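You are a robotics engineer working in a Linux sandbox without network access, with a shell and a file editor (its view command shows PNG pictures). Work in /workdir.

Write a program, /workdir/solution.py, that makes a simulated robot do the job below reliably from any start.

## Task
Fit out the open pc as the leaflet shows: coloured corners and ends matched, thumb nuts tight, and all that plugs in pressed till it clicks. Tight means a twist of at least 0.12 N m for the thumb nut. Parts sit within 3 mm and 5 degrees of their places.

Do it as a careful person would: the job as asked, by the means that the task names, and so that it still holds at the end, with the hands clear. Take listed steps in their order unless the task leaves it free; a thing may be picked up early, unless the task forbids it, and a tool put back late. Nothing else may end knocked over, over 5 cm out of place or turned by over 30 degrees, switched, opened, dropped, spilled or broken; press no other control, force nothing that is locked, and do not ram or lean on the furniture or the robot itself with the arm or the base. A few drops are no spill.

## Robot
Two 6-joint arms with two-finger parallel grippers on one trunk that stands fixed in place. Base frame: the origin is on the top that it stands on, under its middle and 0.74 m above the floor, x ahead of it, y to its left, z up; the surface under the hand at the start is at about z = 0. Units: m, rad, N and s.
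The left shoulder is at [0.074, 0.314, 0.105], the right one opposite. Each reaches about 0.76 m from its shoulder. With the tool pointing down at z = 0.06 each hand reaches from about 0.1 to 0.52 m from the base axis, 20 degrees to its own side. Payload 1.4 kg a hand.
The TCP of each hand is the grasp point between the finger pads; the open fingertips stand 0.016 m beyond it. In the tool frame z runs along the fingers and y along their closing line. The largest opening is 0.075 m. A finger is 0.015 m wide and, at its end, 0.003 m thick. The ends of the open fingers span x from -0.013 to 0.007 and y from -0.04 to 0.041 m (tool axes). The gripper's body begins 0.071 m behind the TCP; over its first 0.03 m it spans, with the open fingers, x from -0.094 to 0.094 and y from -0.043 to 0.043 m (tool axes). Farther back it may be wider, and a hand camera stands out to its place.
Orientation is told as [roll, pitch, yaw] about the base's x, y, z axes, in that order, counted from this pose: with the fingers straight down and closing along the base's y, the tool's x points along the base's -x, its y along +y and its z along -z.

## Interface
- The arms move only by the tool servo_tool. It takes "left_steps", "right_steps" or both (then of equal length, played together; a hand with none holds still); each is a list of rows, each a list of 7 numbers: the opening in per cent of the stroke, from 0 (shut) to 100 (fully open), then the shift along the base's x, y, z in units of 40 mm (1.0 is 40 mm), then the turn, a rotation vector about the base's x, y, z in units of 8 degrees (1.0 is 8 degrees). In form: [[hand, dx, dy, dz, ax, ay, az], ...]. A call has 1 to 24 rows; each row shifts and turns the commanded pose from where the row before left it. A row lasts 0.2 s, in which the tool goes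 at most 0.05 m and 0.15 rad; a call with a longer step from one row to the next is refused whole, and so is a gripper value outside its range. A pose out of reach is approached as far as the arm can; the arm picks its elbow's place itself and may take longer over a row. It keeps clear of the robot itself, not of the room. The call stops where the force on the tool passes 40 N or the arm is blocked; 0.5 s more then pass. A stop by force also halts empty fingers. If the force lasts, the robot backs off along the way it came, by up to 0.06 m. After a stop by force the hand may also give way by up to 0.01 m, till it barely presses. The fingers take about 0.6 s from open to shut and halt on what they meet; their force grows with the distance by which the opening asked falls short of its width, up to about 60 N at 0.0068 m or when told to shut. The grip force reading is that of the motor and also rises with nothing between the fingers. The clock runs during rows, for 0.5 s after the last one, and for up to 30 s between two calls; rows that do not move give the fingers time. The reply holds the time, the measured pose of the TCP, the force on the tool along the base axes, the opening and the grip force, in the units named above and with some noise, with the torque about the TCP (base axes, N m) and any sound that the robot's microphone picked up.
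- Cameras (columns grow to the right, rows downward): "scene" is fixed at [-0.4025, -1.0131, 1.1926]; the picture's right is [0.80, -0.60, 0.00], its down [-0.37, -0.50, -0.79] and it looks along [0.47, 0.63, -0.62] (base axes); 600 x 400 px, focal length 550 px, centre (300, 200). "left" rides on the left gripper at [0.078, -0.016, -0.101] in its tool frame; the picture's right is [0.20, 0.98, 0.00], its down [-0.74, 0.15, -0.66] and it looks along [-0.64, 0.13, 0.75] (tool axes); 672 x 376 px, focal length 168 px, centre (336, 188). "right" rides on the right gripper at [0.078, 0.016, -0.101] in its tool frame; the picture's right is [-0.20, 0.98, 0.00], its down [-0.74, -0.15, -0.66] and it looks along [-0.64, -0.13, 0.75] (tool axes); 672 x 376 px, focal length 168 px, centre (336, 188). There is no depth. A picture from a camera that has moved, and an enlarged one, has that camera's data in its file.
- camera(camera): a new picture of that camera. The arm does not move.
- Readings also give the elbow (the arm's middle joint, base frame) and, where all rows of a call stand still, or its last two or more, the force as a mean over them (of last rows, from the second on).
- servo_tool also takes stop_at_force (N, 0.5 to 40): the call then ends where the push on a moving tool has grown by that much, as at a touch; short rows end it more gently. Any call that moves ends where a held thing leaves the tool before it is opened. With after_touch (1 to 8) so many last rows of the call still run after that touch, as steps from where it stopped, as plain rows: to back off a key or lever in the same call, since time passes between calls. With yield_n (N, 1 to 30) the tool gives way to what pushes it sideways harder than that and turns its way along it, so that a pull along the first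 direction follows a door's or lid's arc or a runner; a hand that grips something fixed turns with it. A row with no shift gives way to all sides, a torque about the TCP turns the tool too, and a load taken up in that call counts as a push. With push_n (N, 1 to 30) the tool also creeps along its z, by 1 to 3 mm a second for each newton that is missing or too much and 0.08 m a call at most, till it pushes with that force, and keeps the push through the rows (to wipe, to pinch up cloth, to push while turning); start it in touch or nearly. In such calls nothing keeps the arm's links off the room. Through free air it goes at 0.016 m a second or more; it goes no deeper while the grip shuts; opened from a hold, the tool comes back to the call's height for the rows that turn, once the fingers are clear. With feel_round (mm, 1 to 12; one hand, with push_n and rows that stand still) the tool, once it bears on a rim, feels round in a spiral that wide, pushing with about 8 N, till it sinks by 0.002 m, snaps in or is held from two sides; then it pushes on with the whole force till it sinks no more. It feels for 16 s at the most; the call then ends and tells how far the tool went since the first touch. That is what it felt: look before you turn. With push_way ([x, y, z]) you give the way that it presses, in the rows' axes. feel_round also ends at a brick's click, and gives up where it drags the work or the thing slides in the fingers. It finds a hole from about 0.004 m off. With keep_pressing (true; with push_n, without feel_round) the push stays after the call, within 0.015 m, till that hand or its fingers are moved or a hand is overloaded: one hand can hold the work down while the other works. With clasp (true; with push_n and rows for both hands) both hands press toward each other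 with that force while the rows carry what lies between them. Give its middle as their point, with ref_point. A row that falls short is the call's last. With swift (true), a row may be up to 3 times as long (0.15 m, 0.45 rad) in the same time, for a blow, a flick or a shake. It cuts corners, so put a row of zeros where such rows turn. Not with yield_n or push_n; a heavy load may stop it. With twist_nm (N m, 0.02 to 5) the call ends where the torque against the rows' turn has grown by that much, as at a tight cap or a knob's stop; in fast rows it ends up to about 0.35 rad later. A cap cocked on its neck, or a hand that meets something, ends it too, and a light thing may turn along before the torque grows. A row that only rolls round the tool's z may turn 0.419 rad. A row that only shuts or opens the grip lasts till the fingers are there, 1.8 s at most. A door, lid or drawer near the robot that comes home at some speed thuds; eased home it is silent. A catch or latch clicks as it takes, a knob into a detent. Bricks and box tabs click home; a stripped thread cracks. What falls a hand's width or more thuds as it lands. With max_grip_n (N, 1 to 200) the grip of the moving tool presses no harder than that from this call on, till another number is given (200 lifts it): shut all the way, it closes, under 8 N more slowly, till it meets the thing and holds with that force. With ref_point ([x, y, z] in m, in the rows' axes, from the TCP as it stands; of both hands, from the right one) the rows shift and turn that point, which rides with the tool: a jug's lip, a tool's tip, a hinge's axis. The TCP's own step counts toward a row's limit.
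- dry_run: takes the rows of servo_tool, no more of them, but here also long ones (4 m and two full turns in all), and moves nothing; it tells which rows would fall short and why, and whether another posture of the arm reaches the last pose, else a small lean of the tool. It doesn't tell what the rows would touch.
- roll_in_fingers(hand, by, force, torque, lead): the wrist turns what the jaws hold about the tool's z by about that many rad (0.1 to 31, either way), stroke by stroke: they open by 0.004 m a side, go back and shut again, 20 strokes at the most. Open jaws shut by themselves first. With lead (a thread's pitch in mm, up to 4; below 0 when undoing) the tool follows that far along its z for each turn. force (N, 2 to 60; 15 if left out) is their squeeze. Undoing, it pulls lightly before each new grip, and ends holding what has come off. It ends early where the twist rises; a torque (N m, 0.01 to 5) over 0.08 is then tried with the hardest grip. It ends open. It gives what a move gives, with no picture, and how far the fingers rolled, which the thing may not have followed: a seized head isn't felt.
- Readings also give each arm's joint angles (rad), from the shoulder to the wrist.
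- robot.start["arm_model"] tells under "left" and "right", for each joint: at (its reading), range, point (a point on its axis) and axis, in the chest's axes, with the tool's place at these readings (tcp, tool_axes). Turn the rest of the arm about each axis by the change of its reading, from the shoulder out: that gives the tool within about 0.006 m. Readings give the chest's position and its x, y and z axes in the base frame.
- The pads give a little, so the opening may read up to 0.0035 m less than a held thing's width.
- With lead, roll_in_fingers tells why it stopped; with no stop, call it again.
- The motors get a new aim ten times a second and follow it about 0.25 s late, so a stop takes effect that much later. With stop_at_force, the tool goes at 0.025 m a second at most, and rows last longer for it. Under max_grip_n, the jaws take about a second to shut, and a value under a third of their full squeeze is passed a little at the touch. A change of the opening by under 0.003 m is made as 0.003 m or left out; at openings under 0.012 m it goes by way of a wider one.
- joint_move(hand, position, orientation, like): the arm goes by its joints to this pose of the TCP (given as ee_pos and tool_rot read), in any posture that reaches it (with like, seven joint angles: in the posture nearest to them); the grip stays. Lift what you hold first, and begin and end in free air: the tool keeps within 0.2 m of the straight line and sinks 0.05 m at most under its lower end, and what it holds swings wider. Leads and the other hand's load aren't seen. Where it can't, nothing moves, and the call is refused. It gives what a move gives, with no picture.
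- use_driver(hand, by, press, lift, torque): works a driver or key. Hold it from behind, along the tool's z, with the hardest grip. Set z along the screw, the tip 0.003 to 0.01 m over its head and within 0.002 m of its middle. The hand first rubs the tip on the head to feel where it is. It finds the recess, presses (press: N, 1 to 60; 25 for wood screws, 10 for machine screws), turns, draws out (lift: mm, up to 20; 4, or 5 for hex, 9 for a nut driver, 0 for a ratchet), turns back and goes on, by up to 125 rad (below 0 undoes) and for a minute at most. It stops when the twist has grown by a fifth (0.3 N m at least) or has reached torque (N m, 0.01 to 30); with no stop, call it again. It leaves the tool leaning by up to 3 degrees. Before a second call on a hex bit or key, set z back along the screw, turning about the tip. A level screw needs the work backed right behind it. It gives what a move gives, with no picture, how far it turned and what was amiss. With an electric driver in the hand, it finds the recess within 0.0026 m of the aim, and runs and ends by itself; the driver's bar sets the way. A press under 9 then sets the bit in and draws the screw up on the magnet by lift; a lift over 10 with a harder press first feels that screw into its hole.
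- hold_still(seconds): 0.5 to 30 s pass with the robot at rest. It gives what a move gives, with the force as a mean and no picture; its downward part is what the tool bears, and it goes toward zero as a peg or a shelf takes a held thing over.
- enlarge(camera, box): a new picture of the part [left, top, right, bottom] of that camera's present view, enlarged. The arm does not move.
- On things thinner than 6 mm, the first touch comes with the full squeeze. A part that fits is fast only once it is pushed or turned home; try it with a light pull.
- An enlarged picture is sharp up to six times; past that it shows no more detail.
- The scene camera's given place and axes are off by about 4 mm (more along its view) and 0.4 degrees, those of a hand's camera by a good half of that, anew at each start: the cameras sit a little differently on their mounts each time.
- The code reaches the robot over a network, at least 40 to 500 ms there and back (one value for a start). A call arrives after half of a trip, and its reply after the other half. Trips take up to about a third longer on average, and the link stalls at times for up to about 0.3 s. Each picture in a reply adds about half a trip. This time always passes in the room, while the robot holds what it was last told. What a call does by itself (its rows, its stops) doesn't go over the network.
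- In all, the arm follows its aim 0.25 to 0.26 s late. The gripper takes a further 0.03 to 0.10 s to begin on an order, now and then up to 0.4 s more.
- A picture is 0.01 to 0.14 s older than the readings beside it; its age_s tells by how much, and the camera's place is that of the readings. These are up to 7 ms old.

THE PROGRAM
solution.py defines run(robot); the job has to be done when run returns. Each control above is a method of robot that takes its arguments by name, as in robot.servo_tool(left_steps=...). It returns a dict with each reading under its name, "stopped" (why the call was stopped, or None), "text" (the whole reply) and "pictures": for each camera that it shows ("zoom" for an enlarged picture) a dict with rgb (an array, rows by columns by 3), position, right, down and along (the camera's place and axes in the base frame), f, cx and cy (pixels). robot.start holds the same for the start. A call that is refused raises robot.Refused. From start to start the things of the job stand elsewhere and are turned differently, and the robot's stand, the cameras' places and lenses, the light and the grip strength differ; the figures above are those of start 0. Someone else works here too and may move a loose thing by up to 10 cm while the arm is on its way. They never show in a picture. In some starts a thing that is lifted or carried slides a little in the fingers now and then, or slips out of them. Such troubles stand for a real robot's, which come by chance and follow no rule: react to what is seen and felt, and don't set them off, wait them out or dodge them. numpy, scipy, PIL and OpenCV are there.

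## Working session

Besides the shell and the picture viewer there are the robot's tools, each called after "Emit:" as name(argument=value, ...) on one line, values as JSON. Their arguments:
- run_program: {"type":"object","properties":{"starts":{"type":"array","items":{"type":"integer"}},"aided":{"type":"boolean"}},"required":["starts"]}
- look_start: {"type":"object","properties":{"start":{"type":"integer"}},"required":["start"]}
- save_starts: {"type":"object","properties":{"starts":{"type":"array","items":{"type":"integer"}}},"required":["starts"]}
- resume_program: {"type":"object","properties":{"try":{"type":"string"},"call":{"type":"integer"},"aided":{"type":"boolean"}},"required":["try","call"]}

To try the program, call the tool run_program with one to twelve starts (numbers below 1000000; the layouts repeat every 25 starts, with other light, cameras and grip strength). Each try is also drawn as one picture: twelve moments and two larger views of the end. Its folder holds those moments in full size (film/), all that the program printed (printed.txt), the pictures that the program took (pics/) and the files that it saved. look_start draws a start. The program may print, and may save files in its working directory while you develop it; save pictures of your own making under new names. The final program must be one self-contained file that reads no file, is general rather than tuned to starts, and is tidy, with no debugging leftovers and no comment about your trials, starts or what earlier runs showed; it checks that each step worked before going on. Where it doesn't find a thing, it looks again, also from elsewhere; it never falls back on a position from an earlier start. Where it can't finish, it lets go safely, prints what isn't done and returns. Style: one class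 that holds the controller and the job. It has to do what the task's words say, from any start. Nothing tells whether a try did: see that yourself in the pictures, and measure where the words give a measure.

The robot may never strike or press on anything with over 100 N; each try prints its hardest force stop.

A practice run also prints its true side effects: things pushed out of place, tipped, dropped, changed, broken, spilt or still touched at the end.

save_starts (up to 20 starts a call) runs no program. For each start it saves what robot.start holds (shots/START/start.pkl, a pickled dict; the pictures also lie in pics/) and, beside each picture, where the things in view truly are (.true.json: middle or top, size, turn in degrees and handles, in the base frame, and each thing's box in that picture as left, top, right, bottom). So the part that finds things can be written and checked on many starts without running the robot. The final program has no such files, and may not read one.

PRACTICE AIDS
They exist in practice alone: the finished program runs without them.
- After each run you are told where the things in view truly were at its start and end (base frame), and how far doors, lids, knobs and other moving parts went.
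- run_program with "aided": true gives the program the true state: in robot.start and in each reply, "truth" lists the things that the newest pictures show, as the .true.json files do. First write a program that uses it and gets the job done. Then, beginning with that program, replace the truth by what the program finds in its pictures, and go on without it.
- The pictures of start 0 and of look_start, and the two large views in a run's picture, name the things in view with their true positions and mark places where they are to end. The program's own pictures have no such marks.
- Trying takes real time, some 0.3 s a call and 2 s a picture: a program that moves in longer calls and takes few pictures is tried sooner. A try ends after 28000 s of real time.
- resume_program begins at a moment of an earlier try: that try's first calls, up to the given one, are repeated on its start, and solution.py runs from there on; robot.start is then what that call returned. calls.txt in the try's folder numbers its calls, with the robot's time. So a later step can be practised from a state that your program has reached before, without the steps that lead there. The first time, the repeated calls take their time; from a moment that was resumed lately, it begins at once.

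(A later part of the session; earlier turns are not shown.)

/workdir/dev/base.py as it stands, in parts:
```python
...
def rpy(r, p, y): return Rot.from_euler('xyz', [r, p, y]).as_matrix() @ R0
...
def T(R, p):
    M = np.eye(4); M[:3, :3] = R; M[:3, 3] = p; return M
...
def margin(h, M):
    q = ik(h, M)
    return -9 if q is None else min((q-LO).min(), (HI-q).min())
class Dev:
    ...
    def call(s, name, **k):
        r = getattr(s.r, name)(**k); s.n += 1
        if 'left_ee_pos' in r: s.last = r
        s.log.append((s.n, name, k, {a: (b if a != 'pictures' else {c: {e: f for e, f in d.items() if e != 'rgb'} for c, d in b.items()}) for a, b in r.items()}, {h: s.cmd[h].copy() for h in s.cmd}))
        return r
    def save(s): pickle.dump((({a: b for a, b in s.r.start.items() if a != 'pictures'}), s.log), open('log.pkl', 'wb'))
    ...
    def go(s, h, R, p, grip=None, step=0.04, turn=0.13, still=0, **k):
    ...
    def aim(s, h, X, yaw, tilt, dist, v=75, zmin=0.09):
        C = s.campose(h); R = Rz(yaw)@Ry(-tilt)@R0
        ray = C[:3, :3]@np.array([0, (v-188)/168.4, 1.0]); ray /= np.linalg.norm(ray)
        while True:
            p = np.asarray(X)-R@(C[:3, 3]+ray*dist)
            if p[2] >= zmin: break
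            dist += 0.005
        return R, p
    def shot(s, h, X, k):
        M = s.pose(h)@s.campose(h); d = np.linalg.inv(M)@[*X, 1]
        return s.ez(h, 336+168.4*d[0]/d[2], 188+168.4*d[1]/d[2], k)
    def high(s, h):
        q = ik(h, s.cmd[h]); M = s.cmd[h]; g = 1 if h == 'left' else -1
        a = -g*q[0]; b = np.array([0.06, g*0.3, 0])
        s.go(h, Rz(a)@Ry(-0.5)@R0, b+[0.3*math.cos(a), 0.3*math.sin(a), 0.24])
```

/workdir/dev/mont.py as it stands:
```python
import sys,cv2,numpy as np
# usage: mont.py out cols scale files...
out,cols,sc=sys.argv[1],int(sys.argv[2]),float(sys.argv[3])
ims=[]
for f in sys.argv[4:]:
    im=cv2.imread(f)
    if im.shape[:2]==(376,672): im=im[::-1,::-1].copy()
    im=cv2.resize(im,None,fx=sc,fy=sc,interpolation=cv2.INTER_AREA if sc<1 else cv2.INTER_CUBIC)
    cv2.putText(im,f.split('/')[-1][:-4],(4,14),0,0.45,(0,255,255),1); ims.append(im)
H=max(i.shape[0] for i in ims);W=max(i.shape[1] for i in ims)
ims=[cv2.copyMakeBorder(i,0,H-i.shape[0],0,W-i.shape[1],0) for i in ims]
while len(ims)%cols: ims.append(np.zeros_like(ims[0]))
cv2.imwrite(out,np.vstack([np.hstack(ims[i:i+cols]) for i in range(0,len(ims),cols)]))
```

View /tmp/a.png

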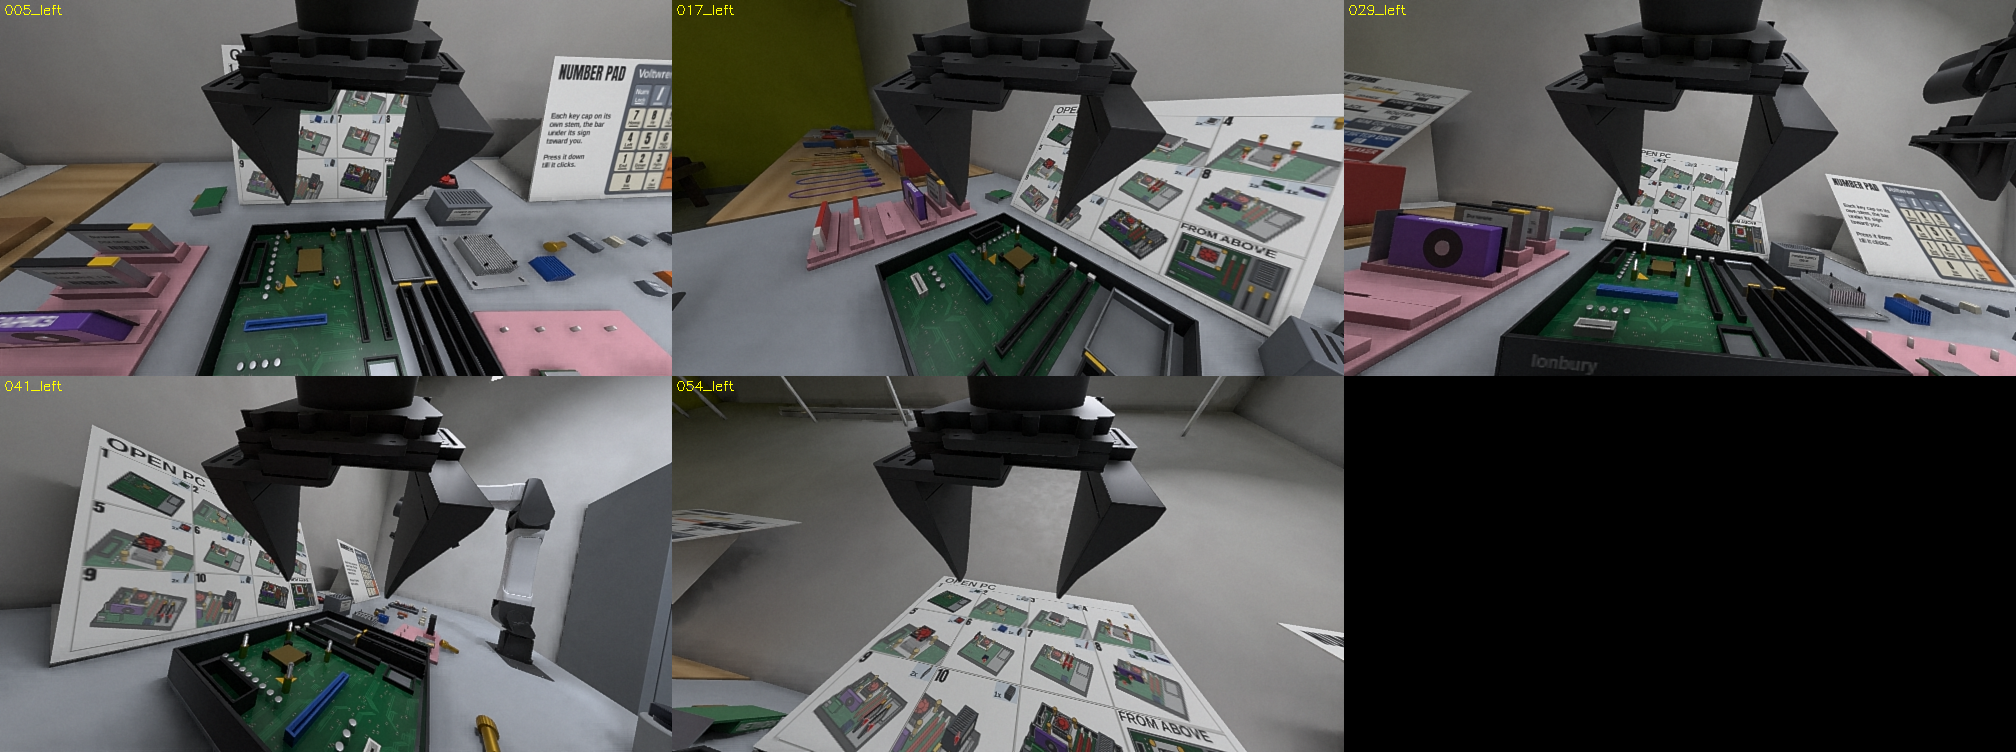

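```bash
cd /workdir; cat > dev/views.py <<'EOF'
import json,glob,os,cv2,numpy as np
def load(f):
    j=json.load(open(f[:-4]+'.json')); j={k:(np.array(v) if isinstance(v,list) else v) for k,v in j.items()}
    j['rgb']=cv2.imread(f)[:,:,::-1].copy(); j['name']=os.path.basename(f)[:-4]; return j
def views(run,k=5):
    """full pictures with the zooms that follow pasted in, at k times"""
    out=[]
    for f in sorted(glob.glob(f'{run}/pics/*.png'),key=lambda f:int(os.path.basename(f).split('_')[0])):
        p=load(f)
        if 'zoom' not in f:
            H,W=p['rgb'].shape[:2]
            v=dict(p); v['rgb']=cv2.resize(p['rgb'],None,fx=k,fy=k,interpolation=cv2.INTER_CUBIC); v['f']=p['f']*k; v['cx']=p['cx']*k; v['cy']=p['cy']*k
            v['mask']=np.zeros((H*k,W*k),bool); out.append(v)
        else:
            v=out[-1]; s=v['f']/p['f']
            A=np.array([[s,0,v['cx']-s*p['cx']+0.5*s-0.5],[0,s,v['cy']-s*p['cy']+0.5*s-0.5]])
            sz=v['rgb'].shape[1::-1]
            w=cv2.warpAffine(p['rgb'],A,sz,flags=cv2.INTER_CUBIC); m=cv2.warpAffine(np.ones(p['rgb'].shape[:2],np.float32),A,sz)>0.999
            m=cv2.erode(m.astype(np.uint8),np.ones((3,3)))>0
            v['rgb'][m]=w[m]; v['mask']|=m
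    return [v for v in out if v['mask'].any()]
def crop(v,pad=0):
    ys,xs=np.nonzero(v['mask']); return v['rgb'][max(0,ys.min()-pad):ys.max()+pad,max(0,xs.min()-pad):xs.max()+pad][::-1,::-1]
def show(name,im): cv2.imwrite(name,np.ascontiguousarray(im[:,:,::-1]))
EOF
cd dev; python3 -c "
from views import *
V=views('../runs/007_start0',6)
for v in V: print(v['name'],crop(v).shape)
c=crop(V[-1]); show('/tmp/a.png',c)
"
```

```text
005_left (990, 1791, 3)
017_left (1045, 1843, 3)
029_left (887, 1849, 3)
041_left (922, 1697, 3)
054_left (1140, 2836, 3)
```

View /tmp/a.png

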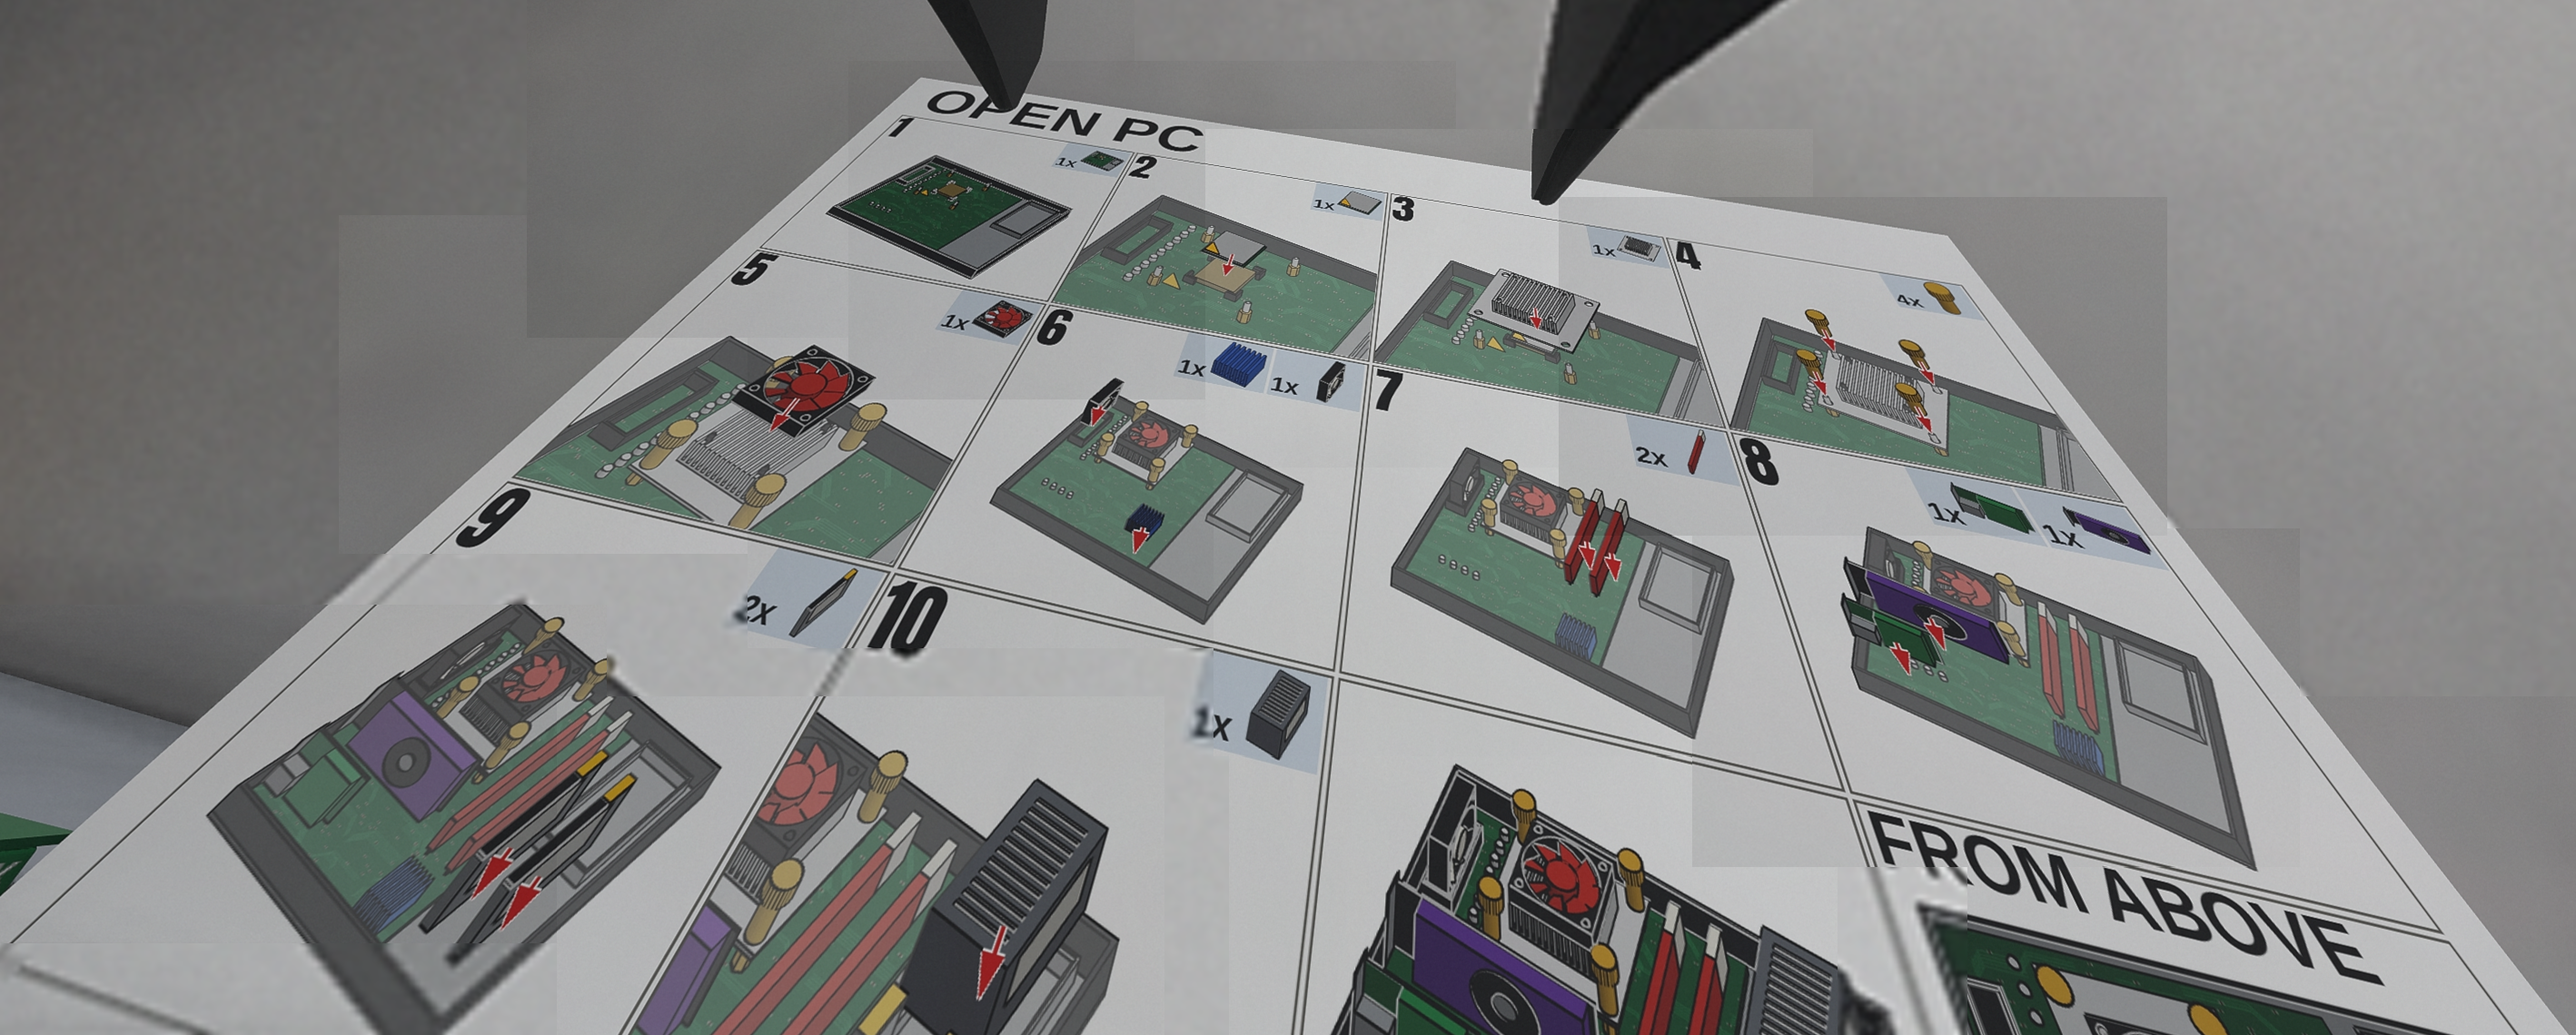

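```bash
cd /workdir/dev; python3 -c "
from views import *
V=views('../runs/007_start0',6)
show('/tmp/a.png',crop(V[0])); show('/tmp/b.png',crop(V[1])); show('/tmp/c.png',crop(V[3]))
"
```

```text
(no output)
```

View /tmp/b.png

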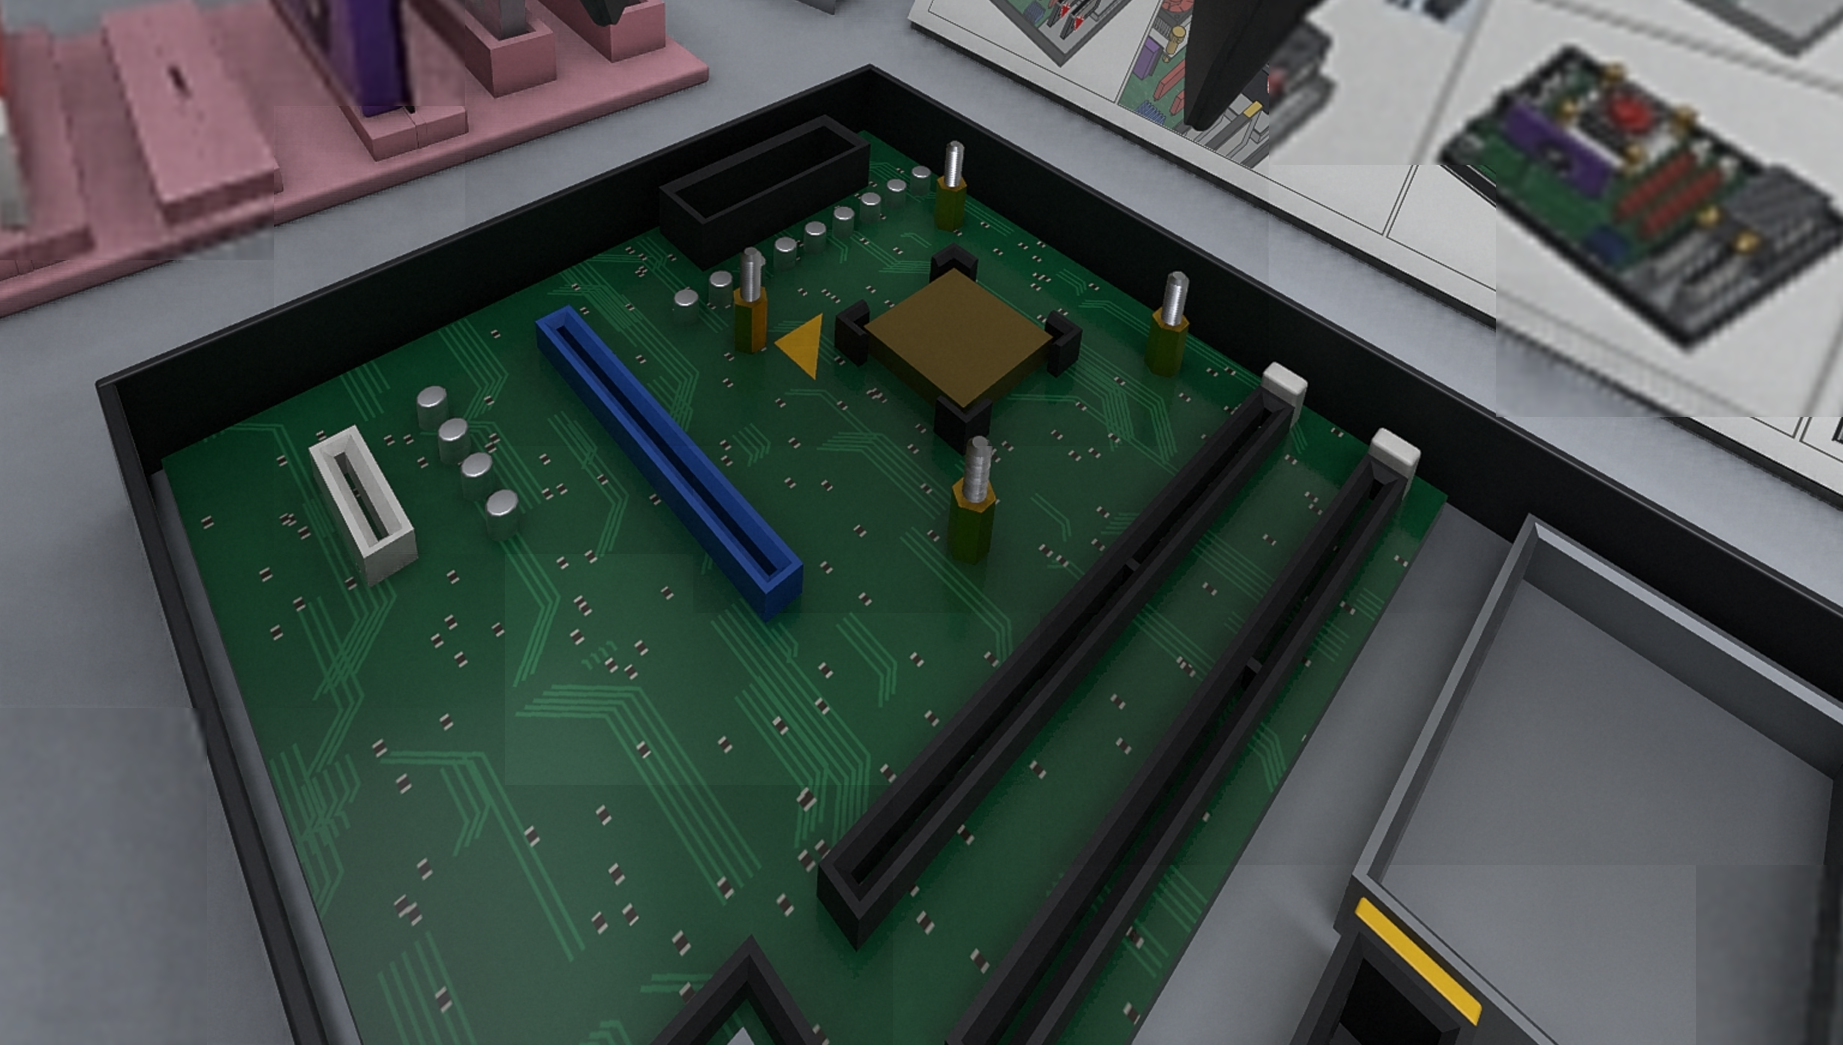

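View /tmp/c.png

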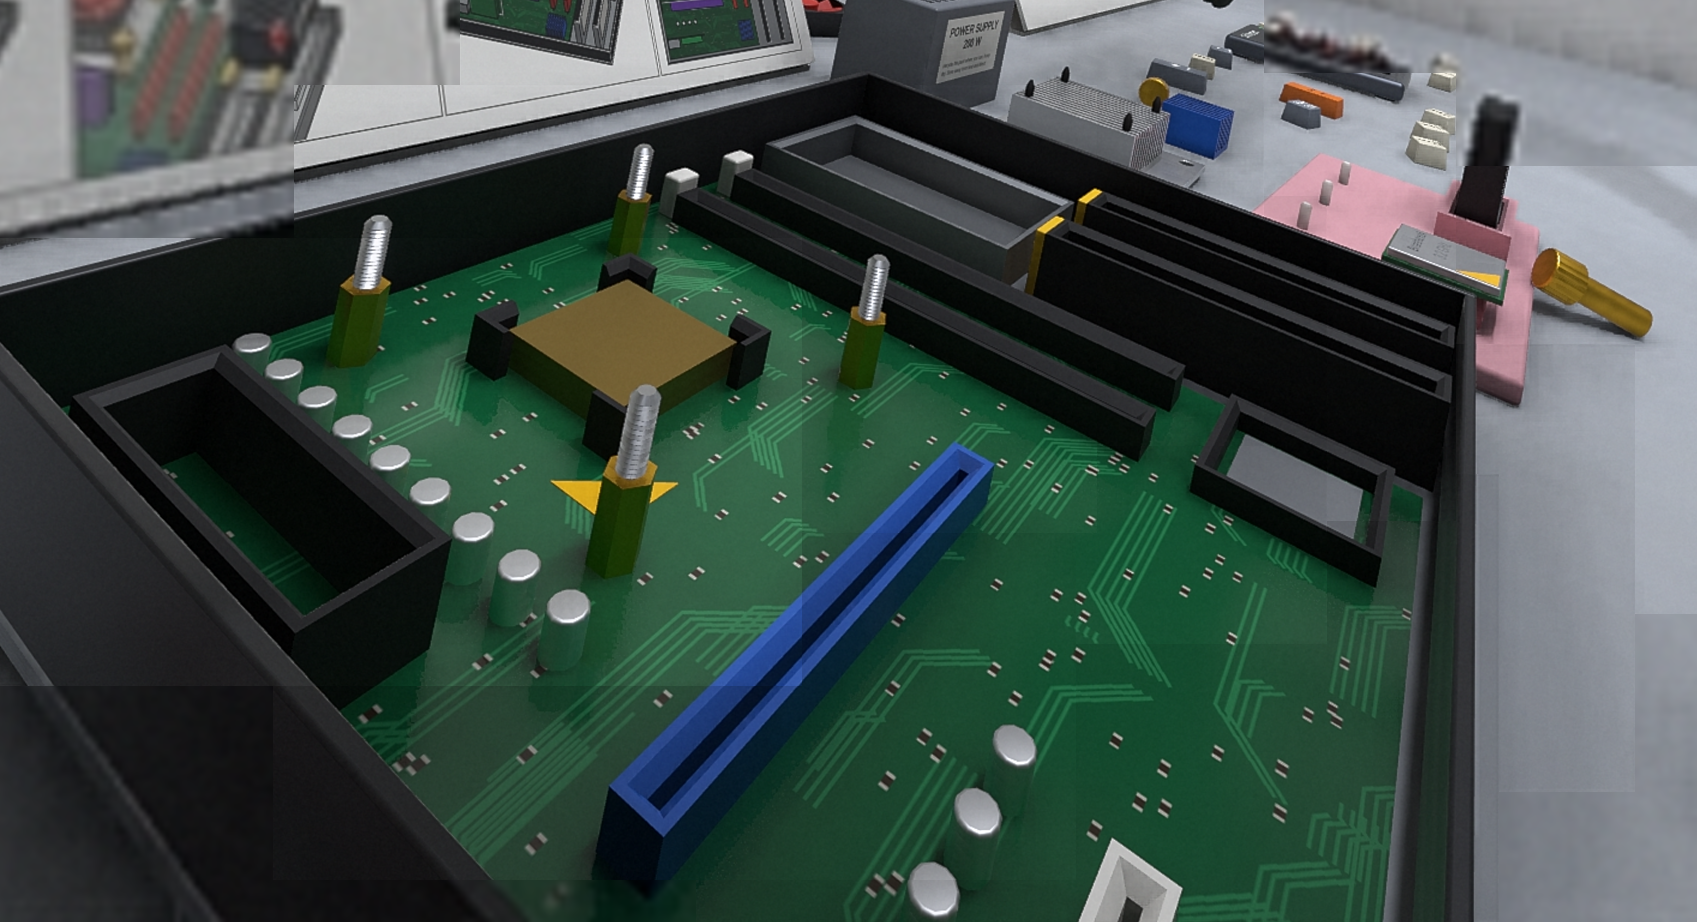

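```bash
cd /workdir; cat >> dev/base.py <<'EOF'
    def tour(s, h, X, k, views, zmin=0.11, offs=((0, 0, 0),)):
        g = 1 if h == 'left' else -1; a = math.atan2(X[1]-g*0.3, X[0]-0.06)
        for yaw, tilt in views:
            for dt in (0, 0.15, 0.3, 0.45):
                R, p = s.aim(h, X, a+yaw, tilt+dt, 0.17, 95, zmin)
                if margin(h, T(R, p)) > 0.01 and math.hypot(p[0]-0.06, p[1]-g*0.3) > 0.17: break
            else: print('no', X, yaw); continue
            s.go(h, R, p, still=2); s.call('camera', camera=h)
            for o in offs: s.shot(h, np.add(X, o), k)
EOF
cat > exp/e4.py <<'EOF'
def run(robot):
    d = Dev(robot)
    d.go('left', rpy(0,-0.3,0), [0.25,0.45,0.2]); d.go('right', rpy(0,-0.3,0), [0.35,-0.3,0.2])
    V=[(0,0.0),(-0.9,0.5),(0.9,0.5)]
    h='right'
    for X,k in (([0.266,-0.085,0.023],6),([0.41,-0.112,0.018],5),([0.254,-0.191,0.036],6),([0.502,-0.119,0.028],5),([0.42,-0.264,0.008],6),([0.383,-0.207,0.01],6),([0.616,-0.173,0.008],6)):
        print(X,d.n); d.tour(h,X,k,V if X[0]<0.6 else [(0,0.3),(-0.7,0.5),(-0.3,1.0)],0.12)
    d.high(h)
    h='left'
    for X,k in (([0.256,0.425,0.029],4),([0.352,0.421,0.043],4),([0.4,0.418,0.046],4),([0.573,0.384,0.006],6)):
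        print(X,d.n); d.tour(h,X,k,[(0,0.0),(-1.1,0.6),(0.9,0.6),(-0.3,0.9)] if X[0]<0.5 else [(0,0.3),(0.9,0.7),(0,1.0),(-0.8,0.8)],0.14)
    d.high(h)
    d.save()
EOF
cat dev/base.py exp/e4.py > solution.py
```

```text
(no output)
```

Emit:
run_program(starts=[0])

```text
start 0: the program ran to its end; ended at 154 s after 112 calls; force stops 0; side effects: none; picture: runs/008_start0/film.png
truly, at the start (base frame, m): processor middle [0.266, -0.085, 0.023], turned -94.0 degrees; large heat sink middle [0.41, -0.112, 0.018], turned -90.0 degrees; white case fan middle [0.254, -0.191, 0.036], turned -94.0 degrees; power supply middle [0.502, -0.119, 0.028], turned -2.0 degrees; thumb nut middle [0.201, 0.102, 0.008], turned 88.0 degrees; thumb nut middle [0.42, -0.264, 0.008], turned -79.0 degrees; thumb nut middle [0.107, 0.056, 0.008], turned -118.0 degrees; small heat sink middle [0.383, -0.207, 0.01], turned -91.0 degrees; memory module middle [0.212, 0.428, 0.029], turned -93.0 degrees; memory module middle [0.256, 0.425, 0.029], turned -93.0 degrees; graphics card middle [0.352, 0.421, 0.043], turned -93.0 degrees; network card middle [0.573, 0.384, 0.006], turned 8.0 degrees; disk drive middle [0.4, 0.418, 0.046], turned -93.0 degrees; disk drive middle [0.445, 0.415, 0.046], turned -93.0 degrees; plus key cap middle [0.424, -0.331, 0.006], turned -82.0 degrees; num lock key cap middle [0.348, -0.334, 0.006], turned -108.0 degrees
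truly, at the end (base frame, m): processor middle [0.266, -0.085, 0.023], turned -94.0 degrees; large heat sink middle [0.41, -0.112, 0.018], turned -90.0 degrees; white case fan middle [0.254, -0.191, 0.036], turned -94.0 degrees; power supply middle [0.524, -0.192, 0.028], turned -3.0 degrees; thumb nut middle [0.201, 0.102, 0.008], turned 88.0 degrees; thumb nut middle [0.42, -0.264, 0.008], turned -79.0 degrees; thumb nut middle [0.107, 0.056, 0.008], turned -118.0 degrees; thumb nut middle [0.215, -0.149, 0.011], turned -163.0 degrees; red cooler fan middle [0.616, -0.173, 0.008], turned 65.0 degrees; small heat sink middle [0.383, -0.207, 0.01], turned -91.0 degrees; memory module middle [0.212, 0.428, 0.029], turned -93.0 degrees; memory module middle [0.256, 0.425, 0.029], turned -93.0 degrees; graphics card middle [0.352, 0.421, 0.043], turned -93.0 degrees; network card middle [0.573, 0.384, 0.006], turned 8.0 degrees; disk drive middle [0.4, 0.418, 0.046], turned -93.0 degrees; disk drive middle [0.445, 0.415, 0.046], turned -93.0 degrees
[0.266, -0.085, 0.023] 2
[0.41, -0.112, 0.018] 11
[0.254, -0.191, 0.036] 20
[0.502, -0.119, 0.028] 29
[0.42, -0.264, 0.008] 38
[0.383, -0.207, 0.01] 47
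[0.616, -0.173, 0.008] 56
[0.256, 0.425, 0.029] 66
no [0.256, 0.425, 0.029] -0.3
[0.352, 0.421, 0.043] 75
[0.4, 0.418, 0.046] 87
[0.573, 0.384, 0.006] 99
```

```bash
cd /workdir; d=$(ls -d runs/* | tail -1); echo $d; ls $d/pics/*zoom.png | wc -l;  python3 dev/mont.py /tmp/a.png 3 1 $(ls $d/pics/*zoom.png | head -12); python3 dev/mont.py /tmp/b.png 3 1 $(ls $d/pics/*zoom.png | tail -n +13 | head -12);  python3 dev/mont.py /tmp/c.png 3 1 $(ls $d/pics/*zoom.png | tail -n +25)
```

```text
runs/008_start0
36
```

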